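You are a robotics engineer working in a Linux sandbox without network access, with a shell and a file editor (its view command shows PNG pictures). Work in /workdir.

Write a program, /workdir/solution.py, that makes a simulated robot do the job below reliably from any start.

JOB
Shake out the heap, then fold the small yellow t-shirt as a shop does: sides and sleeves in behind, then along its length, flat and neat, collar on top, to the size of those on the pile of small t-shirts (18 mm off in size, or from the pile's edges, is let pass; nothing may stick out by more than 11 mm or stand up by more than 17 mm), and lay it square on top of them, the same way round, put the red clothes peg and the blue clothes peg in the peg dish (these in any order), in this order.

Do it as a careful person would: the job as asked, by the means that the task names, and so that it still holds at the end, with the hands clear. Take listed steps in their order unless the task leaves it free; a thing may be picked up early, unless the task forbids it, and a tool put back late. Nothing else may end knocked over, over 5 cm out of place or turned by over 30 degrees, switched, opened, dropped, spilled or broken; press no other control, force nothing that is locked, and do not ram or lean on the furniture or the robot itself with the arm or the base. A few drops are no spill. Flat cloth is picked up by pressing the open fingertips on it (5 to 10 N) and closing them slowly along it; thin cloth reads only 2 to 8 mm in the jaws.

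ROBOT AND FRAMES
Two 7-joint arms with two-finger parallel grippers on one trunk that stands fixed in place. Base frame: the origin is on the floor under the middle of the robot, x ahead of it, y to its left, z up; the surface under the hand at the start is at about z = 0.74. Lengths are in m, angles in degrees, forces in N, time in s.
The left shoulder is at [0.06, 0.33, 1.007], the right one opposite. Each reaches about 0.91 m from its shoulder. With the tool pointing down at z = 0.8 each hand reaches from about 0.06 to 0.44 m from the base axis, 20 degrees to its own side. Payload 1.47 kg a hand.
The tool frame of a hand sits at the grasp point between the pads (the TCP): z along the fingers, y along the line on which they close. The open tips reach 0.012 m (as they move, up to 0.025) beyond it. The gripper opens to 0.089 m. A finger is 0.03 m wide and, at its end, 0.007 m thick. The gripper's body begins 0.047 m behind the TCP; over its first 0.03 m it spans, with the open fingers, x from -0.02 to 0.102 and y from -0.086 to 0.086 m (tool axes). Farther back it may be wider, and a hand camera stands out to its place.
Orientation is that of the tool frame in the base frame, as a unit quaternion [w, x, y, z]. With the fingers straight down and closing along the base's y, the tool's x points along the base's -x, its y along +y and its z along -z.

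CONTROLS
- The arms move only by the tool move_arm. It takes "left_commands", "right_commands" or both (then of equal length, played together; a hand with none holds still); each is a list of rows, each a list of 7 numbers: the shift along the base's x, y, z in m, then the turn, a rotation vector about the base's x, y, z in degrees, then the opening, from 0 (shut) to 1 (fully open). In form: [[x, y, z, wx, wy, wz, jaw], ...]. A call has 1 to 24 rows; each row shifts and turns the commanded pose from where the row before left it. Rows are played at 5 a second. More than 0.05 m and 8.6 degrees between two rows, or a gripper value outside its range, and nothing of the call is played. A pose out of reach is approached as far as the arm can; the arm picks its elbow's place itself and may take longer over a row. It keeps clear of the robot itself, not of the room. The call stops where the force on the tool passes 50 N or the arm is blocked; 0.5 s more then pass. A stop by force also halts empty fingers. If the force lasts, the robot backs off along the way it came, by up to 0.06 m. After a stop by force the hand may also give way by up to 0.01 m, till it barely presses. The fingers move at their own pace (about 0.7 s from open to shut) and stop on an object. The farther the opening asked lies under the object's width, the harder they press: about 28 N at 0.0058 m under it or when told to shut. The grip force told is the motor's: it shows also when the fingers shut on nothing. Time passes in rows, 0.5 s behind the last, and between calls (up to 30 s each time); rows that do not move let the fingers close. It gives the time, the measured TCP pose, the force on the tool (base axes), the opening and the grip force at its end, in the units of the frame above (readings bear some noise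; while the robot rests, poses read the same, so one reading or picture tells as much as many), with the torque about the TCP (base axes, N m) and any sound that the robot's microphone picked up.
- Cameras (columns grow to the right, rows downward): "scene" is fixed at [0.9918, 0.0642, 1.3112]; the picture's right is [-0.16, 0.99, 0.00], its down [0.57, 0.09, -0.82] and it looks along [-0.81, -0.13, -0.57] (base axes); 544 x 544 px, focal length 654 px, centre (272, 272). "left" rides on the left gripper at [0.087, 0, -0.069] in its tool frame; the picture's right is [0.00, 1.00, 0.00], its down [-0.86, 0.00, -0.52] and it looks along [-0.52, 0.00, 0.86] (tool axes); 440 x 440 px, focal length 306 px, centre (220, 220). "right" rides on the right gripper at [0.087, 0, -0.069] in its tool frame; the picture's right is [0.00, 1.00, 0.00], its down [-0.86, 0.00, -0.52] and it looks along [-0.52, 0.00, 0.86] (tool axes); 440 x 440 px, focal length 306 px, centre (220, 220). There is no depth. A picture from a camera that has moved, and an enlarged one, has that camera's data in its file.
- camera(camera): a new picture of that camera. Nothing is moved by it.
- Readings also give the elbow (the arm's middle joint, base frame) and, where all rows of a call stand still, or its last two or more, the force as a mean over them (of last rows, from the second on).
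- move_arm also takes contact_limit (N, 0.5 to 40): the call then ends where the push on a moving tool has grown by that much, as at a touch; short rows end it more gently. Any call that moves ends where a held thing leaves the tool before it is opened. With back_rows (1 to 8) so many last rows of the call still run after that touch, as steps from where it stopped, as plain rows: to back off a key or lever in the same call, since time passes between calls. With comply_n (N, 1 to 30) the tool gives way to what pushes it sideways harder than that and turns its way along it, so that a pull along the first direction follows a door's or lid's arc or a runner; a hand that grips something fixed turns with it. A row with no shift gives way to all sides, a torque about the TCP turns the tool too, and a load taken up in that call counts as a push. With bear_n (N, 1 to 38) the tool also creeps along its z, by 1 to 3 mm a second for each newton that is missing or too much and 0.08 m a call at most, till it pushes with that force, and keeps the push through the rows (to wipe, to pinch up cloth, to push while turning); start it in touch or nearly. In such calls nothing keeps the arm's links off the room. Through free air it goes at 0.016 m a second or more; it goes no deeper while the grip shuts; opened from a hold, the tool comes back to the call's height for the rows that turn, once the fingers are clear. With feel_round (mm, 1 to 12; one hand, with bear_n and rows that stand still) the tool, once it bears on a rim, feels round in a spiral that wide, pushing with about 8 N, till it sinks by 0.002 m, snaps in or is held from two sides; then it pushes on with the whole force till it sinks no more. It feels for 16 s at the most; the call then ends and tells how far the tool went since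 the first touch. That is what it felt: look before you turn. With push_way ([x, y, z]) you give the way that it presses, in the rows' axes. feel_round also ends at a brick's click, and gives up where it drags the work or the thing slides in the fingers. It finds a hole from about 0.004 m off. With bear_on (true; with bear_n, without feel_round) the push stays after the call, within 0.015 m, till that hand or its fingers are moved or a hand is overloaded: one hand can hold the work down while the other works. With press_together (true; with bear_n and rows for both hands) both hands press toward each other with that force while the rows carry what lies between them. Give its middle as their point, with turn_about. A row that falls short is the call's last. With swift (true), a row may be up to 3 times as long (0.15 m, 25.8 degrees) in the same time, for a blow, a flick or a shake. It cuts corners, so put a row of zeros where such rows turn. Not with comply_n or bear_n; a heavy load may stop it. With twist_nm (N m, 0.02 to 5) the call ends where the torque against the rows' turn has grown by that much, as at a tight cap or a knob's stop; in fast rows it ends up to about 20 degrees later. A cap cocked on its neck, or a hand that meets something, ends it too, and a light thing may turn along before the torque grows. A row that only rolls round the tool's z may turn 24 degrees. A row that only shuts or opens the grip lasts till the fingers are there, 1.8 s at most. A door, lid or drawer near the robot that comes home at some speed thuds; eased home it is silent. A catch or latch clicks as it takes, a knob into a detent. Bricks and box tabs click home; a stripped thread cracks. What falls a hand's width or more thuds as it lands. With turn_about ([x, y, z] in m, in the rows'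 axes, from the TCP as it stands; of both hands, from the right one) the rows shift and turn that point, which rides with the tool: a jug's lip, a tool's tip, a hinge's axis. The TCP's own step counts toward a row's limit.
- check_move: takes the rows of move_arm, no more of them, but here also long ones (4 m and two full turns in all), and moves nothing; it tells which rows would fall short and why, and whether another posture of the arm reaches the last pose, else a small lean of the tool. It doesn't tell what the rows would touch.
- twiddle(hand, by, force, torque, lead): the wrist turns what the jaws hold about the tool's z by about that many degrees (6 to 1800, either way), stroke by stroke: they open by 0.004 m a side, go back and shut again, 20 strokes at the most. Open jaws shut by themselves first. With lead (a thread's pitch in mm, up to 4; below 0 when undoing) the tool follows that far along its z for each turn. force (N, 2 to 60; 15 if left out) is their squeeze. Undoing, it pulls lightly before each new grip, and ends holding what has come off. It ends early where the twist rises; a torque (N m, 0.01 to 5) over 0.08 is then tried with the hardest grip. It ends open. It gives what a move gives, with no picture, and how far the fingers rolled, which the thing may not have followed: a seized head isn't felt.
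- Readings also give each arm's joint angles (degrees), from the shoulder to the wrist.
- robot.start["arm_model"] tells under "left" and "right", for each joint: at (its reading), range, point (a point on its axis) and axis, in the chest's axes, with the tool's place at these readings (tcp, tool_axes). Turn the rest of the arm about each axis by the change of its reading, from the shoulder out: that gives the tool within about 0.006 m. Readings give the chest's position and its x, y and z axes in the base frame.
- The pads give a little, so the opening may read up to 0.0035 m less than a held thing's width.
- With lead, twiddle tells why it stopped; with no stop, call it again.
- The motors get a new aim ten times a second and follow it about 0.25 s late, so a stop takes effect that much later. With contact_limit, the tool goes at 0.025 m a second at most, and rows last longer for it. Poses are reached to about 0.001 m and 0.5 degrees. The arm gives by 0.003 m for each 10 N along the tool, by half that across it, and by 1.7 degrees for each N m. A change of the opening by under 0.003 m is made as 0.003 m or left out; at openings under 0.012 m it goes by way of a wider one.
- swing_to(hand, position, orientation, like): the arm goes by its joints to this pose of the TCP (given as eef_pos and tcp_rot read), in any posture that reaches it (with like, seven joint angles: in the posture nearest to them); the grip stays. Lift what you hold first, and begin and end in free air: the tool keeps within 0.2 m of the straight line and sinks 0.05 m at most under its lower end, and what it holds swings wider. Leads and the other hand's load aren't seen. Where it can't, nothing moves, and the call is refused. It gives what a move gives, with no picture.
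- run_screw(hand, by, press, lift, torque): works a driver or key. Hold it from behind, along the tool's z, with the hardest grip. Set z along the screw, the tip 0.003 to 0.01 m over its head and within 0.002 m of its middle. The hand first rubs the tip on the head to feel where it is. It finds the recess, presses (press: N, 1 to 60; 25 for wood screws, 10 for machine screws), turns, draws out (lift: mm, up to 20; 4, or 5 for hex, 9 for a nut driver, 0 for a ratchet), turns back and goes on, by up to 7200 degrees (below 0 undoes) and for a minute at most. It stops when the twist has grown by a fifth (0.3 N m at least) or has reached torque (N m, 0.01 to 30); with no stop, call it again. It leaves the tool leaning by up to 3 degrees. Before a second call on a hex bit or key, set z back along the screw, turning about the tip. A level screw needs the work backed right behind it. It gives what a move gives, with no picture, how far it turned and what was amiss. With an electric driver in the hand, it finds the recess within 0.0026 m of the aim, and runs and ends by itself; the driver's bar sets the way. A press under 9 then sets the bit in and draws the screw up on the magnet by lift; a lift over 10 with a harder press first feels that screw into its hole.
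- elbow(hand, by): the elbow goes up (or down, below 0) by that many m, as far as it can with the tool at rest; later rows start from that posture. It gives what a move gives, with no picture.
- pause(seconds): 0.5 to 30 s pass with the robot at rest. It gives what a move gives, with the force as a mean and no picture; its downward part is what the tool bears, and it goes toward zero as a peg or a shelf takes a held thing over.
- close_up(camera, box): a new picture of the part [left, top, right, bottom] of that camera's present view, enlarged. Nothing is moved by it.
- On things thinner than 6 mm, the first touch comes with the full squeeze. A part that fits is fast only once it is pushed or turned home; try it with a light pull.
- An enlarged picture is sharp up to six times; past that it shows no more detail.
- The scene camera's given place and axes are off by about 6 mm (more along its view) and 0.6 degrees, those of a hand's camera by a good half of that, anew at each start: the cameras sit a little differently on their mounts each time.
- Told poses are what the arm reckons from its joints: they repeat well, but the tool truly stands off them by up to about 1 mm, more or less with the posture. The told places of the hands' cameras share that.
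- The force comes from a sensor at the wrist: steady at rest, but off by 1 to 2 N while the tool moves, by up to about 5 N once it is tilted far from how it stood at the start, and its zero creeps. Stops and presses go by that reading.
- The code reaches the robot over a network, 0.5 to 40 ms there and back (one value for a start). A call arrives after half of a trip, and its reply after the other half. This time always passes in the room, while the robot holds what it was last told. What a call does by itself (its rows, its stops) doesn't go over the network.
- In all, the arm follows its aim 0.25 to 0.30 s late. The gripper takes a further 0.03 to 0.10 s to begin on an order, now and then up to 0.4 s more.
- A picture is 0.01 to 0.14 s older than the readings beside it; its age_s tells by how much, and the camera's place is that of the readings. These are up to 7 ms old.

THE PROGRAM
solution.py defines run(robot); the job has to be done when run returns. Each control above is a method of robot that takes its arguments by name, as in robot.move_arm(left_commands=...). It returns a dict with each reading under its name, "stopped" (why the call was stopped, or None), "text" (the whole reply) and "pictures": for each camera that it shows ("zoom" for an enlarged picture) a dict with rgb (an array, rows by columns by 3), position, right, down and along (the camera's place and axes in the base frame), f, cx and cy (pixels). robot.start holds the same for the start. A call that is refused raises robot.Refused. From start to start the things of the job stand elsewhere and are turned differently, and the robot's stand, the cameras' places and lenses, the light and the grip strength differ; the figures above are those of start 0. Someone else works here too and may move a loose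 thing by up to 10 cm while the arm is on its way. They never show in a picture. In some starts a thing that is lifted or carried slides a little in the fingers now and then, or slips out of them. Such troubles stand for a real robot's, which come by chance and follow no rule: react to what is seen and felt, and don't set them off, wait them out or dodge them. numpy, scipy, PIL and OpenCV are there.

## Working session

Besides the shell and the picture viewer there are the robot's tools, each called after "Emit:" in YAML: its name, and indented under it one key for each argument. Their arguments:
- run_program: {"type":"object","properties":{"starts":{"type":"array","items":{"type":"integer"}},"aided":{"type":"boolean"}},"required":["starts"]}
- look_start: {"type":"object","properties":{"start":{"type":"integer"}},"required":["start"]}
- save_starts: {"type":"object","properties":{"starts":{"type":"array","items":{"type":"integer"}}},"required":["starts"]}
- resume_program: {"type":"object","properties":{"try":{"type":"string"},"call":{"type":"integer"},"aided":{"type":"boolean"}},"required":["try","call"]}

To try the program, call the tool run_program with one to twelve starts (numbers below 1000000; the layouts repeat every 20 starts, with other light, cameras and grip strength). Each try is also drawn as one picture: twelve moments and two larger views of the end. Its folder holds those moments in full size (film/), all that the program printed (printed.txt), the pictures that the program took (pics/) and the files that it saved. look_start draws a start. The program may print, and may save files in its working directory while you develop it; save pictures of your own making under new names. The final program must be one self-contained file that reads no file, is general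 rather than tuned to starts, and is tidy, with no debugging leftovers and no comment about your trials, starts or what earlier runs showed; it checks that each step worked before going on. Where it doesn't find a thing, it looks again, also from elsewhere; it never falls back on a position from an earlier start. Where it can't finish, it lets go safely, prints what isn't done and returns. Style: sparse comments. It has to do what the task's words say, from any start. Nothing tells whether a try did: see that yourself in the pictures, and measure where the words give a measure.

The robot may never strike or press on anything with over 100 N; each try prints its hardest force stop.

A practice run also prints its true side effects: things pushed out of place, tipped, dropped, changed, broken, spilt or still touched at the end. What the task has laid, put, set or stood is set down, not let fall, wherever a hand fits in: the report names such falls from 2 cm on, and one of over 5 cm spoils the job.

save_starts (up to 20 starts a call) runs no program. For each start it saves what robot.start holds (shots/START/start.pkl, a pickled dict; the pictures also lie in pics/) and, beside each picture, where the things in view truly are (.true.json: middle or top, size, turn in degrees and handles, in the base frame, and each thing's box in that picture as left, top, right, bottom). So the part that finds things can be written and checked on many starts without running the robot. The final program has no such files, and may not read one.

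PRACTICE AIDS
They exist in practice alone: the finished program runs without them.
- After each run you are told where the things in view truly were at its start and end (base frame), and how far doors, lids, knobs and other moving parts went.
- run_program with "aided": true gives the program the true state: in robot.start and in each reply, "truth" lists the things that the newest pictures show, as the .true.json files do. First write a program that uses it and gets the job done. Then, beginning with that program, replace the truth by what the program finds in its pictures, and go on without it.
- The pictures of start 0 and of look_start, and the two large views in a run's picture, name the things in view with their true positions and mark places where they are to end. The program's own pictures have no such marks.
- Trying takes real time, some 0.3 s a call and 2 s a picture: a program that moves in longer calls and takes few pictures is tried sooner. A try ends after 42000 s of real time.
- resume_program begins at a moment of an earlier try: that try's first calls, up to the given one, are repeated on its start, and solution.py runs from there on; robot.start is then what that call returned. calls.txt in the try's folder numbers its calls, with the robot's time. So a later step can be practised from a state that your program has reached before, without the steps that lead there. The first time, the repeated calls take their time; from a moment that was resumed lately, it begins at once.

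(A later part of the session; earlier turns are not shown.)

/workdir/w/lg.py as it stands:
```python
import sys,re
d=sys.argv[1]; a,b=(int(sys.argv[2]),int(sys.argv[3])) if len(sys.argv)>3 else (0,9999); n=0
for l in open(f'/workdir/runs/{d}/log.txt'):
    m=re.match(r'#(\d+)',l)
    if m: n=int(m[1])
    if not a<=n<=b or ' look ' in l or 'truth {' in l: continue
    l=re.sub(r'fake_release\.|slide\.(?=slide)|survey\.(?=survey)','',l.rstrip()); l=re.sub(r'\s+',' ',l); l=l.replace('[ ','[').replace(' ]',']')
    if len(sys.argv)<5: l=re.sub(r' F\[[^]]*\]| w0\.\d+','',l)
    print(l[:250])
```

```bash
cd /workdir; for r in 400 401 402 403 405 407 408 410 411 413 414 417; do echo "== $r"; python3 w/lg.py 022_start$r 0 999 F | awk '/^side 1/{c++} c>=1 && !done {print} /^packet/{if(c>=1) done=1}' | grep -E '^side|^ fold|^strip|^ back|^packet|lay_over.carry|pinch l.*w0.00' | sed -e 's/do_shirt\.//; s/ J\[[^]]*\]//g; s/\[[0-9.]*s\/[0-9]*\]//' | cut -c1-200; done
```

```text
== 400
side 1 [0.377 -0.244] 9.3153 excess 0.0782 0.1043
side 1 [0.376 -0.243] 8.231 excess 0.0805 0.1111
#63  fold_side.pinch l:[0.349 -0.073 0.781] F[0.7 -0.6 -1.3] w0.0032 r:[0.718 -0.006 0.781] F[-0.1 -0.2 0.] w0.0032
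 fold left 0.0143 0.1675 0.0064 0.0371
 fold right 0.3771 0.1875 0.0064 0.0569
#64  fold_side.lay_over.carry l:[0.369 -0.203 0.775] F[0.6 0.4 2.4] w0.0035 r:[0.737 -0.133 0.78] F[0.1 -0.2 0.3] w0.0032
side 1 [0.361 -0.233] 8.1387 excess 0.0033 0.0085
side -1 [0.362 -0.236] 10.1275 excess 0.0808 0.123
#70  fold_side.pinch l:[0.408 -0.378 0.782] F[1.2 0.7 -1.1] w0.0045 r:[0.783 -0.378 0.782] F[-0.2 -0.2 0.] w0.0032
 fold left 0.0314 0.1601 0.0 0.0548
 fold right 0.3925 0.2135 0.0 0.0351
#71  fold_side.lay_over.carry l:[0.39 -0.275 0.777] F[0.5 -0.6 3.7] w0.004 r:[0.752 -0.203 0.781] F[-0.2 -0.1 0.] w0.0035
side -1 [0.357 -0.238] 6.9333 excess -0.0124 -0.0046
strip [0.356 -0.23] 5.997 0.4839 [0.164 0.169 0.177 0.184 0.186 0.188 0.191 0.194 0.199 0.201 0.201 0.2 0.199 0.2 0.198 0.198 0.198 0.201 0.198 0.2]
#77  fold_length.pinch_end.pinch l:[0.355 -0.159 0.78] F[0.2 -0.1 -0.3] w0.0047 r:[0.377 -0.298 0.78] F[0.3 0. 0.1] w0.006
 back 0.11 0.2523
#78  fold_length.lay_over.carry l:[0.722 -0.113 0.784] F[0.2 0.3 -1.1] w0.0045 r:[0.739 -0.26 0.79] F[-0.3 -0.3 0.3] w0.006
strip [0.529 -0.217] 5.3613 0.2701 [-2. -2. -2. -2. -2. -2. -2. -2. 0.209 0.205 0.202 0.203 0.202 0.202 0.203 0.202 0.202 0.199 0.162 0.167]
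packet [0.656 -0.207] 5.6079 0.2605 0.1963
== 401
side 1 [0.374 -0.265] -4.6406 excess 0.0848 0.1286
#71  fold_side.pinch l:[0.388 -0.093 0.783] F[0.4 -1.3 1.8] w0.0026 r:[0.762 -0.08 0.782] F[0.1 -0.4 -0.4] w0.0043
 fold left 0.0167 0.1686 0.0133 0.0422
 fold right 0.3768 0.2167 0.0053 0.0258
#72  fold_side.lay_over.carry l:[0.378 -0.219 0.773] F[0.7 -1.9 3.3] w0.0026 r:[0.747 -0.269 0.78] F[0. -0.2 -0.2] w0.0043
side 1 [0.363 -0.246] -6.6216 excess 0.0022 0.0033
side -1 [0.363 -0.246] -6.1315 excess 0.0822 0.1221
#78  fold_side.pinch l:[0.369 -0.398 0.782] F[0.8 -1.5 2.2] w0.0036 r:[0.725 -0.486 0.78] F[-0.3 0. -0.3] w0.004
 fold left 0.0329 0.1636 0.0 0.0505
 fold right 0.3861 0.1987 0.0 0.0489
#79  fold_side.lay_over.carry l:[0.381 -0.288 0.776] F[0. -2.5 5.6] w0.0036 r:[0.741 -0.336 0.779] F[0.1 -0.2 -0.5] w0.004
side -1 [0.354 -0.256] -7.4167 excess -0.0106 0.0011
strip [0.355 -0.246] -8.6806 0.4795 [0.164 0.17 0.174 0.178 0.183 0.188 0.188 0.19 0.19 0.192 0.192 0.196 0.198 0.196 0.196 0.198 0.201 0.203 0.206 0.208]
#85  fold_length.pinch_end.pinch l:[0.376 -0.178 0.78] F[-0.2 0.2 0.] w0.004 r:[0.356 -0.317 0.781] F[0.3 -0.4 -0.3] w0.004
 back 0.16 0.2511
#86  fold_length.lay_over.carry l:[0.678 -0.217 0.783] F[0.2 -1. 2.1] w0.004 r:[0.668 -0.365 0.788] F[-0.3 -0.2 -0.2] w0.004
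strip [0.466 -0.268] -9.979 0.2565 [-2. -2. -2. -2. 0.04 0.193 0.196 0.197 0.199 0.205 0.205 0.206 0.21 0.209 0.206 0.163 0.167 0.105 -2. -2.]
packet [0.59 -0.289] -10.7152 0.2507 0.1982
== 402
side 1 [0.379 -0.267] -9.1186 excess 0.0814 0.1149
#60  fold_side.pinch l:[0.4 -0.104 0.781] F[0.6 -0.2 -0.7] w0.0039 r:[0.779 -0.131 0.781] F[-0.1 0. -0.3] w0.0039
 fold left 0.0111 0.1598 0.0113 0.0456
 fold right 0.3784 0.1992 0.0113 0.0462
#61  fold_side.lay_over.carry l:[0.381 -0.219 0.774] F[1. 0.1 1.2] w0.0039 r:[0.754 -0.282 0.78] F[-0.1 0. -0.1] w0.0039
side 1 [0.374 -0.248] -10.8772 excess 0.0007 0.0077
side -1 [0.373 -0.252] -8.9402 excess 0.0804 0.1148
#67  fold_side.pinch l:[0.369 -0.401 0.782] F[0.9 -0.3 -0.5] w0.0037 r:[0.735 -0.503 0.779] F[-0.4 0.4 -0.1] w0.0044
 fold left 0.0291 0.1609 0.0 0.05
 fold right 0.3961 0.1917 0.0 0.0531
#68  fold_side.lay_over.carry l:[0.385 -0.293 0.775] F[0.2 -1. 2.4] w0.0037 r:[0.754 -0.365 0.78] F[-0.4 0. 0.1] w0.0044
side -1 [0.364 -0.259] -10.6155 excess -0.0124 -0.0026
strip [0.365 -0.249] -11.8156 0.4761 [0.161 0.165 0.171 0.176 0.18 0.183 0.187 0.187 0.191 0.192 0.194 0.194 0.193 0.195 0.192 0.195 0.194 0.198 0.198 0.2]
#74  fold_length.pinch_end.pinch l:[0.39 -0.182 0.78] F[0.1 -0.4 -0.3] w0.0037 r:[0.358 -0.319 0.781] F[0.1 0. -0.1] w0.0037
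 back 0.16 0.2479
#75  fold_length.lay_over.carry l:[0.682 -0.235 0.78] F[-0.2 -0.7 -0.4] w0.0037 r:[0.67 -0.384 0.787] F[-0.1 0.3 0.] w0.0037
strip [0.473 -0.273] -12.268 0.2542 [-2. -2. -2. -2. 0.161 0.199 0.196 0.194 0.194 0.196 0.197 0.197 0.201 0.198 0.198 0.156 0.152 0.131 -2. -2.]
packet [0.595 -0.299] -12.2086 0.2472 0.1909
== 403
side 1 [0.366 -0.269] -0.7487 excess 0.0829 0.127
#57  fold_side.pinch l:[0.375 -0.099 0.781] F[0.1 0. 0.] w0.0029 r:[0.748 -0.064 0.781] F[0.5 -0.3 -0.3] w0.0045
 fold left 0.0227 0.1661 0.0193 0.0499
 fold right 0.3831 0.2121 0.0155 0.0397
#58  fold_side.lay_over.carry l:[0.373 -0.215 0.775] F[0. 0.3 0.2] w0.0029 r:[0.745 -0.234 0.781] F[0.4 -0.2 0.2] w0.0045
side 1 [0.36 -0.245] -2.4767 excess 0.0046 0.0063
side -1 [0.36 -0.243] -2.1828 excess 0.0827 0.1123
#64  fold_side.pinch l:[0.364 -0.393 0.781] F[0.5 0.3 0.] w0.0035 r:[0.758 -0.452 0.782] F[0. -0.1 -0.1] w0.0045
 fold left 0.0201 0.1622 0.0 0.0504
 fold right 0.4061 0.1936 0.0 0.0537
#65  fold_side.lay_over.carry l:[0.368 -0.281 0.774] F[0.5 0.3 0.5] w0.0035 r:[0.761 -0.312 0.779] F[0.3 -0.9 0.7] w0.0045
side -1 [0.352 -0.25] -3.3725 excess 0.0037 0.0028
strip [0.352 -0.252] -3.06 0.489 [0.191 0.193 0.195 0.198 0.199 0.201 0.203 0.203 0.205 0.205 0.207 0.207 0.207 0.207 0.202 0.203 0.202 0.203 0.205 0.206]
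#71  fold_length.pinch_end.pinch l:[0.368 -0.182 0.78] F[0.2 0.3 0.2] w0.0038 r:[0.359 -0.322 0.78] F[0.8 -0.4 -0.3] w0.0038
 back 0.16 0.2589
#72  fold_length.lay_over.carry l:[0.686 -0.192 0.784] F[-0.3 0.4 -0.3] w0.0038 r:[0.692 -0.339 0.788] F[0.1 -0.4 0.] w0.0038
strip [0.471 -0.266] -5.4212 0.2588 [-2. -2. -2. -2. -2. 0.202 0.209 0.208 0.212 0.212 0.212 0.212 0.213 0.213 0.213 0.193 0.182 0.18 0. -2.]
packet [0.596 -0.278] -3.001 0.2535 0.2042
== 405
side 1 [0.416 -0.257] 1.8658 excess 0.081 0.118
#77  fold_side.pinch l:[0.411 -0.09 0.781] F[0.1 -0.2 -0.1] w0.0016 r:[0.789 -0.05 0.782] F[0.3 0.1 -0.4] w0.0039
 fold left 0.017 0.1643 0.0327 0.0646
 fold right 0.3873 0.1965 0.0327 0.0725
#78  fold_side.lay_over.carry l:[0.415 -0.19 0.773] F[0. -0.4 0.1] w0.0016 r:[0.792 -0.174 0.78] F[0.4 0.1 -0.1] w0.0039
side 1 [0.411 -0.231] 3.1793 excess 0.0137 0.0042
side -1 [0.41 -0.213] 0.5457 excess 0.1012 0.1226
#84  fold_side.pinch l:[0.428 -0.388 0.781] F[0.3 -0.1 0.1] w0.0032 r:[0.801 -0.414 0.781] F[0. 0.2 0.] w0.0048
 fold left 0.0274 0.1883 0.0 0.0242
 fold right 0.3942 0.205 0.0 0.0415
#85  fold_side.lay_over.carry l:[0.427 -0.225 0.773] F[0.8 -0.1 1.2] w0.0032 r:[0.798 -0.25 0.78] F[-0.2 -0.2 0.5] w0.0048
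side -1 [0.4 -0.222] -0.6879 excess -0.0046 -0.0084
strip [0.4 -0.222] 0.2595 0.4884 [0.176 0.182 0.184 0.188 0.188 0.188 0.19 0.19 0.192 0.194 0.194 0.192 0.192 0.192 0.192 0.192 0.188 0.186 0.192 0.196]
#91  fold_length.pinch_end.pinch l:[0.408 -0.151 0.781] F[0.1 -0.1 -0.4] w0.0032 r:[0.412 -0.292 0.781] F[0.4 0.4 -0.3] w0.0037
 back 0.16 0.2606
#92  fold_length.lay_over.carry l:[0.739 -0.141 0.783] F[-0.5 -0.6 -0.8] w0.0032 r:[0.747 -0.291 0.788] F[0.2 0.3 0.] w0.0037
strip [0.524 -0.227] 0.0048 0.268 [-2. -2. -2. -2. -2. 0.188 0.198 0.196 0.194 0.194 0.196 0.2 0.204 0.206 0.206 0.166 0.164 0.168 0.158 -2.]
packet [0.655 -0.227] -0.4742 0.2617 0.1905
== 407
side 1 [0.364 -0.262] -1.3958 excess 0.0809 0.1024
#56  fold_side.pinch l:[0.375 -0.093 0.782] F[0.3 0. -0.5] w0.0027 r:[0.769 -0.083 0.783] F[0.8 0.5 -0.8] w0.0041
 fold left 0.0232 0.1651 0.0102 0.0452
 fold right 0.4076 0.19 0.0102 0.0609
#57  fold_side.lay_over.carry l:[0.371 -0.213 0.773] F[0.6 0.4 0.6] w0.0027 r:[0.768 -0.211 0.781] F[0.4 0.9 0.] w0.0041
side 1 [0.363 -0.242] -2.7868 excess 0.0047 0.0115
side -1 [0.363 -0.241] -1.0892 excess 0.0861 0.1409
#63  fold_side.pinch l:[0.369 -0.401 0.781] F[0.5 0.5 0.] w0.0041 r:[0.749 -0.478 0.78] F[-0.1 0.5 -0.2] w0.0041
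 fold left 0.0197 0.1716 0.0 0.0443
 fold right 0.3919 0.2291 0.0 0.021
#64  fold_side.lay_over.carry l:[0.371 -0.274 0.775] F[0.6 0. 1.6] w0.0036 r:[0.754 -0.269 0.781] F[0. 0.4 0.3] w0.0041
side -1 [0.358 -0.249] -2.5605 excess -0.0128 -0.0044
strip [0.358 -0.242] -2.9367 0.4902 [0.172 0.178 0.178 0.184 0.186 0.186 0.19 0.193 0.194 0.196 0.196 0.196 0.2 0.194 0.198 0.197 0.194 0.194 0.194 0.202]
#73  fold_length.pinch_end.pinch l:[0.377 -0.172 0.781] F[0.1 0.6 -0.5] w0.0036 r:[0.358 -0.312 0.78] F[0.5 0.2 -0.1] w0.0041
 back 0.16 0.257
#74  fold_length.lay_over.carry l:[0.689 -0.18 0.784] F[0.3 0.6 -0.2] w0.0036 r:[0.704 -0.328 0.788] F[-0.1 0.6 -0.6] w0.0041
strip [0.479 -0.26] -5.0914 0.267 [-2. -2. -2. -2. -2. 0.194 0.201 0.2 0.201 0.2 0.2 0.202 0.206 0.205 0.203 0.18 0.163 0.164 0.08 -2.]
packet [0.607 -0.272] -4.7665 0.2612 0.1957
== 408
side 1 [0.377 -0.252] -0.5866 excess 0.085 0.1061
#55  fold_side.pinch l:[0.385 -0.083 0.782] F[0.4 -0.1 0.3] w0.0029 r:[0.748 -0.06 0.782] F[0.3 0.1 -0.6] w0.0047
 fold left 0.0221 0.165 0.0068 0.04
 fold right 0.3728 0.1959 0.0068 0.0485
#56  fold_side.lay_over.carry l:[0.384 -0.208 0.773] F[0.4 0.1 0.8] w0.0029 r:[0.746 -0.208 0.78] F[0.5 0.6 0.2] w0.0047
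side 1 [0.372 -0.242] -2.119 excess 0.0056 0.0063
side -1 [0.372 -0.238] -1.7818 excess 0.0837 0.132
#62  fold_side.pinch l:[0.377 -0.394 0.784] F[1.1 0. 0.4] w0.0029 r:[0.734 -0.468 0.78] F[-0.3 0.1 -0.6] w0.004
 fold left 0.0204 0.1685 0.0 0.0456
 fold right 0.3692 0.218 0.0 0.0294
#63  fold_side.lay_over.carry l:[0.382 -0.272 0.775] F[0.3 -0.4 3.2] w0.0029 r:[0.742 -0.279 0.78] F[0.1 0.3 -0.4] w0.004
side -1 [0.357 -0.251] -1.7304 excess 0.003 0.0025
strip [0.357 -0.251] -1.8001 0.4907 [0.184 0.188 0.192 0.194 0.2 0.2 0.204 0.204 0.206 0.208 0.208 0.208 0.206 0.204 0.202 0.198 0.2 0.206 0.204 0.208]
#71  fold_length.pinch_end.pinch l:[0.376 -0.18 0.779] F[0.1 0.1 0.1] w0.004 r:[0.362 -0.322 0.781] F[0.2 0.5 -0.6] w0.0036
 back 0.16 0.2594
#72  fold_length.lay_over.carry l:[0.687 -0.185 0.785] F[0.3 0.3 0.2] w0.004 r:[0.702 -0.332 0.788] F[0.4 0.3 -0.6] w0.0036
strip [0.48 -0.265] -2.1314 0.2583 [-2. -2. -2. -2. -2. 0.202 0.21 0.208 0.21 0.212 0.208 0.212 0.214 0.212 0.216 0.184 0.178 0.178 0.122 -2.]
packet [0.604 -0.272] -2.5824 0.2513 0.2042
== 410
side 1 [0.378 -0.24] 1.8958 excess 0.0839 0.1078
#76  fold_side.pinch l:[0.37 -0.077 0.782] F[0. -0.3 0.3] w0.0028 r:[0.739 -0.032 0.781] F[0.4 0.1 -0.6] w0.0043
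 fold left 0.0149 0.1592 0.0 0.0387
 fold right 0.3735 0.1975 0.0 0.04
#77  fold_side.lay_over.carry l:[0.375 -0.198 0.774] F[0.2 -0.5 1.3] w0.0028 r:[0.746 -0.189 0.78] F[0.2 0.5 0.1] w0.0043
side 1 [0.366 -0.224] 0.006 excess 0.0014 -0.0042
side -1 [0.366 -0.223] -1.0912 excess 0.0828 0.1165
#83  fold_side.pinch l:[0.392 -0.376 0.78] F[0.1 -0.2 0.3] w0.0037 r:[0.755 -0.423 0.778] F[0. 0.3 -0.1] w0.004
 fold left 0.0404 0.1659 0.0 0.049
 fold right 0.394 0.1937 0.0 0.0546
#84  fold_side.lay_over.carry l:[0.395 -0.26 0.775] F[0. -1.2 3.] w0.0037 r:[0.758 -0.285 0.78] F[0.4 0.1 0.4] w0.004
side -1 [0.355 -0.236] -1.174 excess -0.0134 -0.0002
strip [0.355 -0.225] -2.5282 0.4876 [0.168 0.17 0.176 0.182 0.184 0.186 0.188 0.188 0.192 0.192 0.194 0.192 0.192 0.192 0.192 0.198 0.198 0.202 0.204 0.208]
#92  fold_length.pinch_end.pinch l:[0.368 -0.156 0.78] F[0.3 -0.1 -0.1] w0.004 r:[0.37 -0.296 0.781] F[0.4 0.2 0.1] w0.0037
 back 0.16 0.2561
#93  fold_length.lay_over.carry l:[0.688 -0.164 0.786] F[-0.2 -0.3 0.1] w0.004 r:[0.682 -0.309 0.788] F[0. 0.3 0.1] w0.0037
strip [0.475 -0.221] -2.9831 0.2635 [-2. -2. -2. -2. -2. 0.196 0.193 0.194 0.194 0.198 0.203 0.204 0.206 0.206 0.211 0.192 0.174 0.146 0.074 -2.]
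packet [0.603 -0.226] -4.0723 0.2576 0.1985
== 411
side 1 [0.41 -0.236] 2.0284 excess 0.0853 0.1016
#73  fold_side.pinch l:[0.406 -0.066 0.781] F[0.9 0.4 -0.3] w0.0023 r:[0.786 -0.04 0.782] F[-0.5 -0.3 -0.4] w0.0035
 fold left 0.0197 0.1672 0.0096 0.0397
 fold right 0.3892 0.1904 0.0038 0.0509
#74  fold_side.lay_over.carry l:[0.412 -0.193 0.773] F[0.6 0.6 0.] w0.0023 r:[0.791 -0.178 0.778] F[-0.4 0.8 1.] w0.0035
side 1 [0.406 -0.228] 0.1919 excess 0.0065 0.003
side -1 [0.406 -0.219] -1.0919 excess 0.0934 0.1109
#80  fold_side.pinch l:[0.415 -0.386 0.781] F[1.4 1.2 -0.3] w0.0027 r:[0.794 -0.418 0.782] F[-0.7 0.2 0.3] w0.0043
 fold left 0.0226 0.1796 0.0 0.0338
 fold right 0.3959 0.1911 0.0 0.0566
#81  fold_side.lay_over.carry l:[0.417 -0.241 0.774] F[1.7 0.3 0.8] w0.0027 r:[0.796 -0.283 0.779] F[-0.4 -0.7 0.9] w0.0043
side -1 [0.397 -0.229] -2.3649 excess 0.0073 -0.0019
strip [0.397 -0.233] -1.3234 0.4862 [0.194 0.2 0.196 0.198 0.198 0.202 0.204 0.206 0.208 0.208 0.208 0.208 0.206 0.202 0.204 0.194 0.192 0.196 0.196 0.198]
#87  fold_length.pinch_end.pinch l:[0.406 -0.163 0.78] F[0.4 -0.1 0.1] w0.0035 r:[0.406 -0.304 0.781] F[-0.6 -0.1 0.] w0.0035
 back 0.16 0.2559
#88  fold_length.lay_over.carry l:[0.727 -0.162 0.782] F[1.1 0.8 -0.2] w0.0035 r:[0.733 -0.311 0.788] F[-0.7 -0.3 0.5] w0.0035
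strip [0.514 -0.239] -3.2982 0.2608 [-2. -2. -2. -2. -2. 0.206 0.21 0.21 0.21 0.206 0.208 0.21 0.212 0.212 0.202 0.184 0.182 0.18 0.052 -2.]
packet [0.642 -0.249] -5.4729 0.2569 0.2032
== 413
side 1 [0.363 -0.284] -15.9024 excess 0.0791 0.159
#58  fold_side.pinch l:[0.385 -0.131 0.781] F[-0.7 0.2 -2.3] w0.0025 r:[0.781 -0.145 0.781] F[0.1 -0.5 0.] w0.004
 fold left -0.0048 0.1498 0.0116 0.0602
 fold right 0.3693 0.2496 0.0116 0.0007
#59  fold_side.lay_over.carry l:[0.36 -0.217 0.774] F[-0.5 0.2 -2.2] w0.0025 r:[0.713 -0.384 0.781] F[0.3 0.2 0.8] w0.004
side 1 [0.36 -0.264] -19.3422 excess 0.009 0.0158
side -1 [0.361 -0.26] -17.3805 excess 0.0875 0.1196
#65  fold_side.pinch l:[0.355 -0.415 0.781] F[0.5 -0.4 -2.4] w0.0043 r:[0.646 -0.57 0.779] F[0.2 0. 0.3] w0.0025
 fold left 0.0513 0.1626 0.0 0.054
 fold right 0.3651 0.2113 0.0 0.0372
#66  fold_side.lay_over.carry l:[0.388 -0.311 0.774] F[0.5 -1.1 -1.3] w0.0043 r:[0.698 -0.405 0.779] F[0.2 -0.2 0.6] w0.0025
side -1 [0.347 -0.268] -16.0817 excess 0.0094 0.0172
strip [0.346 -0.269] -17.0225 0.4878 [0.189 0.196 0.198 0.203 0.207 0.21 0.21 0.211 0.213 0.215 0.216 0.219 0.218 0.219 0.22 0.22 0.221 0.222 0.224 0.224]
#72  fold_length.pinch_end.pinch l:[0.367 -0.201 0.78] F[-0.2 0. -0.1] w0.0032 r:[0.349 -0.343 0.781] F[0.3 0.1 0.4] w0.004
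 back 0.16 0.2553
#73  fold_length.lay_over.carry l:[0.233 -0.162 0.803] F[0. -0.6 0.1] w0.0032 r:[0.221 -0.302 0.802] F[0.2 0. 0.3] w0.004
#74  fold_length.lay_over.carry l:[0.682 -0.289 0.781] F[-0.5 -0.9 -4.] w0.0032 r:[0.636 -0.432 0.788] F[0.3 0.1 0.5] w0.004
strip [0.45 -0.31] -13.2996 0.2774 [-2. -2. -2. -2. 0.09 0.222 0.223 0.223 0.224 0.225 0.229 0.23 0.23 0.235 0.237 0.195 0.17 0.082 0.033 -2.]
packet [0.579 -0.346] -18.9894 0.2662 0.2246
== 414
side 1 [0.371 -0.232] -9.7666 excess 0.0799 0.1546
#58  fold_side.pinch l:[0.398 -0.061 0.782] F[0.9 1.2 -0.5] w0.0024 r:[0.743 -0.048 0.782] F[0.5 -0.4 0.2] w0.0037
 fold left 0.0139 0.1692 0.0 0.0292
 fold right 0.3407 0.2447 0.0 -0.0079
#59  fold_side.lay_over.carry l:[0.374 -0.199 0.774] F[0.9 1.8 1.] w0.0024 r:[0.701 -0.298 0.78] F[0.2 -0.2 0.3] w0.0037
side 1 [0.352 -0.217] -11.0628 excess 0.0007 0.0089
side -1 [0.351 -0.222] -8.6477 excess 0.0819 0.118
#65  fold_side.pinch l:[0.337 -0.368 0.78] F[1.4 1.6 0.5] w0.0048 r:[0.703 -0.483 0.78] F[0.4 0.1 -0.1] w0.0027
 fold left 0.0197 0.158 0.0 0.0565
 fold right 0.3866 0.205 0.0 0.0436
#66  fold_side.lay_over.carry l:[0.353 -0.267 0.775] F[1.5 1.1 3.7] w0.0048 r:[0.727 -0.324 0.781] F[0. -0.1 -0.1] w0.0027
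side -1 [0.343 -0.217] -10.7116 excess 0.0121 0.0127
strip [0.342 -0.221] -10.9844 0.4895 [0.192 0.198 0.2 0.205 0.209 0.211 0.213 0.214 0.216 0.218 0.219 0.219 0.218 0.217 0.214 0.216 0.217 0.216 0.218 0.218]
#74  fold_length.pinch_end.pinch l:[0.367 -0.154 0.78] F[-0.2 0. -0.4] w0.0041 r:[0.339 -0.292 0.781] F[0.3 -0.3 -0.1] w0.0037
 back 0.16 0.2582
#75  fold_length.lay_over.carry l:[0.229 -0.128 0.802] F[0.1 0. -0.4] w0.0041 r:[0.212 -0.268 0.801] F[0.2 -0.2 0.] w0.0037
#76  fold_length.lay_over.carry l:[0.679 -0.207 0.782] F[1. 1.6 0.] w0.0037 r:[0.665 -0.354 0.788] F[0.2 0.1 -0.3] w0.0037
strip [0.466 -0.243] -7.418 0.2825 [-2. -2. -2. -2. -2. 0.151 0.223 0.224 0.223 0.224 0.226 0.225 0.221 0.223 0.22 0.189 0.191 0.186 0.174 0.098]
packet [0.602 -0.261] -9.1076 0.275 0.2167
== 417
side 1 [0.382 -0.231] 1.8627 excess 0.0801 0.0931
#88  fold_side.pinch l:[0.37 -0.065 0.782] F[0. -0.4 -0.3] w0.0027 r:[0.754 -0.038 0.782] F[-0.2 0.4 -0.2] w0.0037
 fold left 0.0086 0.1623 0.0 0.0371
 fold right 0.3846 0.1824 0.0 0.0574
#89  fold_side.lay_over.carry l:[0.373 -0.191 0.774] F[0.4 0. 0.9] w0.0027 r:[0.759 -0.162 0.779] F[0.1 0.3 0.3] w0.0037
side 1 [0.374 -0.22] -0.9395 excess 0.0063 0.0196
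side -1 [0.374 -0.221] 2.066 excess 0.0861 0.1403
#95  fold_side.pinch l:[0.367 -0.375 0.781] F[0.2 -0.1 -0.2] w0.0027 r:[0.758 -0.436 0.78] F[-0.4 0.3 -0.2] w0.0048
 fold left -0.0011 0.166 0.0 0.049
 fold right 0.3778 0.2296 0.0 0.0199
#96  fold_side.lay_over.carry l:[0.363 -0.258 0.775] F[0. -1. 0.6] w0.0027 r:[0.752 -0.227 0.781] F[-0.3 -0.4 -0.3] w0.0048
side -1 [0.357 -0.231] 1.0547 excess -0.001 -0.0032
strip [0.356 -0.232] 1.5438 0.4914 [0.18 0.186 0.192 0.196 0.196 0.198 0.2 0.202 0.204 0.206 0.206 0.206 0.202 0.204 0.202 0.2 0.202 0.202 0.202 0.204]
#102  fold_length.pinch_end.pinch l:[0.378 -0.162 0.779] F[0. -0.2 -0.4] w0.0065 r:[0.362 -0.302 0.78] F[-0.4 0.2 -0.5] w0.0031
 back 0.16 0.2585
#103  fold_length.lay_over.carry l:[0.678 -0.147 0.789] F[0. -0.4 0.4] w0.0065 r:[0.708 -0.292 0.79] F[-0.3 0.2 0.1] w0.0031
strip [0.476 -0.22] -0.5891 0.2718 [-2. -2. -2. -2. -2. 0.202 0.202 0.202 0.202 0.202 0.202 0.202 0.202 0.2 0.204 0.174 0.182 0.192 0.16 -2.]
packet [0.606 -0.222] 0.1842 0.2639 0.1999
```

```bash
cd /workdir; for r in 405 408; do echo "== $r"; python3 w/lg.py 022_start$r 0 999 F | awk '/^berth/{c++} c>=1 && !done {print} /shake_out/{if(c>=1) done=1}' | grep -v -e raise_elbow -e 'row 1$' | sed -e 's/do_shirt\.//; s/ J\[[^]]*\]//g; s/\[[0-9.]*s\/[0-9]*\]//' | cut -c1-200; done; grep -h "truth" runs/022_start402/log.txt | tail -3 | cut -c1-600
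```

```text
== 405
berth [0.519 -0.44] 15 [0.564 -0.19] 10 0.0234
#170  stack.turn_round.slide.travel l:[0.58 -0.18 0.837] F[-0.2 0.3 -0.4] w0.0888 r:[0.642 -0.302 0.836] F[0.3 0.3 0.1] w0.0883
#171  stack.turn_round.slide l:[0.58 -0.179 0.763] F[0. -0.2 1.1] w0.0888 r:[0.641 -0.297 0.765] F[0.7 0. 1.5] w0.0888
#172  stack.turn_round.slide l:[0.613 -0.174 0.762] F[-1. 0.4 4.4] w0.0897 r:[0.512 -0.254 0.76] F[1.7 -0.9 5.2] w0.0897
#173  stack.turn_round.slide l:[0.614 -0.174 0.825] F[-0.2 0.1 -0.4] w0.0888 r:[0.51 -0.254 0.822] F[0.3 0.4 -0.3] w0.0883
#174  stack.turn_round.park.travel l:[0.56 0.19 1.045] F[-0.3 -0.1 -0.3] w0.0888
#175  stack.turn_round.packet.find.peek.travel r:[0.505 -0.215 1.048] F[0.7 0.6 0.1] w0.0883
packet [0.568 -0.221] -86.8696 0.2418 0.2088
#178  stack.turn_round.slide.travel l:[0.539 -0.162 0.836] F[-0.2 0.3 -0.6] w0.0888 r:[0.598 -0.278 0.835] F[0.5 0.3 -0.1] w0.0883
#179  stack.turn_round.slide l:[0.535 -0.163 0.764] F[-0.1 0.5 2.5] w0.0892 r:[0.598 -0.281 0.766] F[0.3 0.5 0.1] w0.0883
#180  stack.turn_round.slide l:[0.614 -0.15 0.764] F[-2. 0.9 5.6] w0.0897 r:[0.512 -0.228 0.76] F[1.7 -0.5 5.3] w0.0892
#181  stack.turn_round.slide l:[0.615 -0.149 0.825] F[-0.4 0.2 0.1] w0.0888 r:[0.509 -0.227 0.822] F[0.4 0.3 -0.2] w0.0883
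#182  stack.turn_round.park.travel l:[0.561 0.189 1.046] F[-0.4 0.3 -0.5] w0.0888
#183  stack.turn_round.packet.find.peek.travel r:[0.505 -0.19 1.048] F[0.6 0.3 -0.3] w0.0883
packet [0.567 -0.196] -167.778 0.2441 0.2058
push (0, 15) (array([0.637, -0.753]), np.float64(92.58515775396815)) to [0.523 -0.438] 15.0
#186  stack.push_pile.travel r:[0.632 -0.789 0.867] F[0.7 0.4 -0.2] w0.0
#187  stack.push_pile r:[0.632 -0.788 0.813] F[0.4 0.5 0.3] w0.0
#188  stack.push_pile r:[0.631 -0.788 0.767] F[0.6 0.2 -0.2] w0.0
#189  stack.push_pile r:[0.579 -0.565 0.868] F[0.7 0.5 -0.3] w0.0
#190  stack.push_pile.find_pile.find.peek.travel r:[0.465 -0.439 1.073] F[1.3 0.4 0.] w0.0888
 thing small folded green t-shirt [0.532, -0.431, 0.771] -75.0 0
 thing small folded blue t-shirt [0.534, -0.43, 0.75] -77.0 0
pile [0.529 -0.434] 14.5707 [0.228 0.204]
#193  stack.packet.find.peek.travel r:[0.509 -0.196 1.048] F[0.8 0.4 0.1] w0.0888
packet [0.567 -0.196] -167.8034 0.2448 0.2049
#195  stack.lay_on_pile.pinch_end.pinch.travel l:[0.66 -0.1 0.84] F[-0.2 0.1 -0.5] w0.04 r:[0.702 -0.238 0.836] F[0.5 0.2 -0.1] w0.0396
#196  stack.lay_on_pile.pinch_end.pinch l:[0.661 -0.102 0.776] F[-1.9 0.5 6.5] w0.0405 r:[0.704 -0.238 0.774] F[-1.7 -0.9 10.6] w0.0405
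#197  stack.lay_on_pile.pinch_end.pinch l:[0.645 -0.104 0.785] F[-0.2 -0.3 -0.4] w0.0032 r:[0.686 -0.241 0.782] F[0.9 0.2 0.] w0.0028
#198  stack.lay_on_pile.both.carry l:[0.601 -0.111 1.057] F[-0.1 0.3 -0.6] w0.0032 r:[0.645 -0.251 1.057] F[0.6 0.2 -0.5] w0.0028
#199  stack.lay_on_pile.both.carry l:[0.631 -0.315 1.045] F[0.2 -0.2 -0.7] w0.0032 r:[0.678 -0.466 1.059] F[0.8 0.3 -0.3] w0.0028
#200  stack.lay_on_pile.both.carry l:[0.405 -0.384 0.822] F[1.4 0.3 3.1] w0.0028 r:[0.444 -0.529 0.822] F[1.4 0.4 1.9] w0.0028
#201  stack.lay_on_pile.release l:[0.374 -0.391 0.888] F[-0.3 0.4 -0.1] w0.0269 r:[0.415 -0.536 0.893] F[0.7 0.2 -0.2] w0.0269
#202  stack.park.travel l:[0.56 0.19 1.045] F[0. 0.4 -0.4] w0.0888
#203  stack.packet.find.peek.travel r:[0.47 -0.435 1.089] F[0.8 0.2 0.] w0.0883
packet [0.528 -0.44] 13.056 0.2415 0.2222
RESULT [0.011 0.023 0.001 0.013] [-0.005 -0.005] (array([-0.003, -0.005]), np.float64(-1.5147028978538515)) (np.float64(0.24149379955229183), np.float64(0.222163313791775))
#205  home.park.travel r:[0.46 -0.281 1.26] F[0.8 0.1 -0.1] w0.0883
 stand right [0.598 -0.325] 0.147 -55 26
#207  shake_out.pinch.travel r:[0.52 -0.458 0.838] F[0.8 0.2 0.1] w0.0453
== 408
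berth [0.461 -0.47] 15 [0.54 -0.2] 10 0.0061
#82  stack.turn_round.slide.travel l:[0.571 -0.209 0.834] F[0.2 0.4 0.1] w0.0889 r:[0.634 -0.331 0.834] F[-0.2 0.1 0.4] w0.0889
#83  stack.turn_round.slide l:[0.57 -0.21 0.767] F[0.4 0.3 2.2] w0.0889 r:[0.636 -0.33 0.766] F[-0.2 0.5 -0.1] w0.0889
#84  stack.turn_round.slide l:[0.59 -0.195 0.765] F[-1. 0.2 4.6] w0.0893 r:[0.488 -0.273 0.757] F[1.8 -1. 5.2] w0.09
#85  stack.turn_round.slide l:[0.591 -0.195 0.825] F[0.3 0.3 0.3] w0.0889 r:[0.486 -0.273 0.819] F[0. 0.5 -0.3] w0.0889
#86  stack.turn_round.park.travel l:[0.559 0.189 1.043] F[0. -0.1 -0.4] w0.0889
#87  stack.turn_round.packet.find.peek.travel r:[0.481 -0.236 1.048] F[0. 0.1 -0.1] w0.0889
packet [0.546 -0.241] -85.6369 0.2474 0.2051
#89  stack.turn_round.slide.travel l:[0.515 -0.184 0.835] F[0. 0. 0.7] w0.0889 r:[0.578 -0.3 0.834] F[0.3 -0.2 -0.3] w0.0889
#90  stack.turn_round.slide l:[0.515 -0.182 0.766] F[-0.1 0.7 1.] w0.0889 r:[0.577 -0.3 0.766] F[0.1 0.3 0.4] w0.0889
#91  stack.turn_round.slide l:[0.592 -0.162 0.763] F[-1.1 0.8 4.6] w0.09 r:[0.488 -0.236 0.759] F[1.1 -0.8 5.4] w0.0889
#92  stack.turn_round.slide l:[0.593 -0.161 0.825] F[0.3 0.3 0.3] w0.0889 r:[0.485 -0.236 0.821] F[0.3 0.2 -0.5] w0.0889
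#93  stack.turn_round.park.travel l:[0.561 0.189 1.045] F[0.2 0.3 0.] w0.0889
#94  stack.turn_round.packet.find.peek.travel r:[0.482 -0.2 1.048] F[0.6 0.1 0.] w0.0889
packet [0.542 -0.202] -169.2439 0.2485 0.2031
push (0, 0) (array([0.54 , -0.686]), np.float64(104.97524233734921)) to [0.458 -0.471] 15.0
#97  stack.push_pile.travel r:[0.55 -0.721 0.857] F[0.8 0.5 1.] w0.0889
#98  stack.push_pile r:[0.548 -0.718 0.798] F[0. 0.2 0.4] w0.0889
#99  stack.push_pile r:[0.549 -0.72 0.755] F[0.2 0.5 -0.2] w0.0889
#100  stack.push_pile r:[0.503 -0.601 0.856] F[0.2 0.2 -0.4] w0.0889
#101  stack.push_pile.find_pile.find.peek.travel r:[0.399 -0.472 1.073] F[0.9 0.2 -0.1] w0.0889
 thing small folded green t-shirt [0.458, -0.467, 0.771] -72.0 0
 thing small folded blue t-shirt [0.459, -0.467, 0.75] -74.0 0
pile [0.456 -0.469] 17.2497 [0.231 0.206]
#104  stack.packet.find.peek.travel r:[0.483 -0.201 1.047] F[0.6 -0.4 -0.5] w0.0889
packet [0.542 -0.201] -169.1171 0.2492 0.2036
#106  stack.lay_on_pile.pinch_end.pinch.travel l:[0.645 -0.108 0.84] F[0.3 0.4 0.] w0.0396 r:[0.677 -0.249 0.837] F[0.2 0.1 -0.6] w0.0403
#107  stack.lay_on_pile.pinch_end.pinch l:[0.646 -0.109 0.775] F[-1.1 1.1 6.8] w0.04 r:[0.677 -0.246 0.771] F[-1.3 0.3 7.8] w0.041
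#108  stack.lay_on_pile.pinch_end.pinch l:[0.63 -0.111 0.785] F[0.3 0.3 0.2] w0.0025 r:[0.661 -0.249 0.782] F[0.6 0.4 -0.3] w0.0043
#109  stack.lay_on_pile.both.carry l:[0.585 -0.116 1.06] F[0.3 0. -0.7] w0.0025 r:[0.616 -0.259 1.062] F[0.1 0.5 -1.4] w0.0043
#110  stack.lay_on_pile.both.carry l:[0.559 -0.347 1.054] F[1.1 -0.3 -0.2] w0.0025 r:[0.612 -0.494 1.062] F[-0.1 0.5 -0.3] w0.004
#111  stack.lay_on_pile.both.carry l:[0.327 -0.423 0.818] F[0.7 0. 0.1] w0.0025 r:[0.373 -0.568 0.822] F[0.9 1. 0.9] w0.004
#112  stack.lay_on_pile.release l:[0.297 -0.432 0.888] F[0.4 0.1 0.5] w0.0263 r:[0.344 -0.577 0.893] F[0.2 0.7 -0.3] w0.0274
#113  stack.park.travel l:[0.56 0.19 1.045] F[0. 0.6 0.] w0.0889
#114  stack.packet.find.peek.travel r:[0.398 -0.468 1.09] F[0.2 0.3 -0.2] w0.0889
packet [0.453 -0.469] 15.9653 0.2496 0.2332
RESULT [0.015 0.023 0.004 0.027] [-0.005 0.002] (array([-0.003, 0.]), np.float64(-1.2843761468311357)) (np.float64(0.24956146980878186), np.float64(0.23323602442304409))
#116  home.park.travel r:[0.422 -0.281 1.259] F[0.5 -0.2 -0.4] w0.0889
 stand right [0.524 -0.342] 0.147 -55 26
#119  shake_out.pinch.travel r:[0.453 -0.476 0.838] F[0.4 0.5 0.] w0.0446
   truth {'centre': [0.403, -0.632, 0.797], 'corners': [[0.538, -0.558, 0.789], [0.327, -0.521, 0.796], [0.274, -0.696, 0.8], [0.477, -0.755, 0.792]], 'top_z': 0.819, 'own_corners': [[0.542, -0.597, 0.791], [0.5, -0.727, 0.802], [0.399, -0.678, 0.795], [0.462, -0.575, 0.797]], 'lies_open': 0.26, 'neck': [0.51, -0.673, 0.797]}
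   truth {'centre': [0.403, -0.632, 0.797], 'corners': [[0.538, -0.558, 0.789], [0.327, -0.521, 0.796], [0.274, -0.696, 0.8], [0.477, -0.755, 0.792]], 'top_z': 0.819, 'own_corners': [[0.542, -0.597, 0.791], [0.5, -0.727, 0.802], [0.399, -0.678, 0.795], [0.462, -0.575, 0.797]], 'lies_open': 0.26, 'neck': [0.51, -0.673, 0.797]}
   truth {'centre': [0.403, -0.632, 0.797], 'corners': [[0.538, -0.558, 0.789], [0.327, -0.521, 0.796], [0.274, -0.696, 0.8], [0.477, -0.755, 0.792]], 'top_z': 0.819, 'own_corners': [[0.542, -0.597, 0.791], [0.5, -0.727, 0.802], [0.399, -0.678, 0.795], [0.462, -0.575, 0.797]], 'lies_open': 0.26, 'neck': [0.51, -0.673, 0.797]}
```

```bash
cd /workdir; rm -f w/a.png; python3 - <<'E'
import cv2,numpy as np
a=cv2.imread('runs/022_start408/film.png'); b=cv2.imread('runs/022_start405/film.png'); c=cv2.imread('runs/022_start402/film.png')
R=lambda x:cv2.resize(x,(520,520),interpolation=cv2.INTER_CUBIC)
top=np.hstack([R(a[440:570,60:190]),R(a[730:890,965:1125]),R(b[715:865,960:1110])])
bot=np.hstack([R(c[680:930,885:1135]),R(b[750:880,120:250]),R(a[735:875,120:260])])
cv2.imwrite('w/a.png',np.vstack([top,bot]))
E
grep -n "lay_on_pile" runs/022_start408/log.txt | cut -c1-80; ls runs | sed 's/_start.*//' | uniq -c | tr '\n' ' '; ls runs | grep -E '^01[0-9]|^020'
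```

```text
176:#106 [194.3s/5425] do_shirt.stack.lay_on_pile.pinch_end.pinch.travel l:[ 0.6
177:#107 [195.6s/5484] do_shirt.stack.lay_on_pile.pinch_end.pinch l:[ 0.646 -0.1
178:#108 [198.7s/5721] do_shirt.stack.lay_on_pile.pinch_end.pinch l:[ 0.63  -0.1
179:#109 [200.9s/5861] do_shirt.stack.lay_on_pile.both.carry l:[ 0.585 -0.116  1
180:#110 [203.0s/5970] do_shirt.stack.lay_on_pile.both.carry l:[ 0.559 -0.347  1
181:#111 [206.2s/6165] do_shirt.stack.lay_on_pile.both.carry l:[ 0.327 -0.423  0
182:#112 [208.5s/6259] do_shirt.stack.lay_on_pile.release l:[ 0.297 -0.432  0.88
      1 002       1 003       6 004       6 005      12 006       2 007      12 008       1 009       1 010       1 011       1 012       1 013       1 014       1 015       1 016       1 017      12 018      10 019      10 020      12 021      12 022 010_start0
011_start2
012_start2
013_start2
014_start2
015_start2
016_start2
017_start2
018_start100
018_start102
018_start104
018_start105
018_start106
018_start109
018_start112
018_start113
018_start115
018_start116
018_start117
018_start118
019_start200
019_start201
019_start202
019_start203
019_start204
019_start205
019_start206
019_start207
019_start208
019_start209
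020_start210
020_start211
020_start212
020_start213
020_start214
020_start215
020_start216
020_start217
020_start218
020_start219
```

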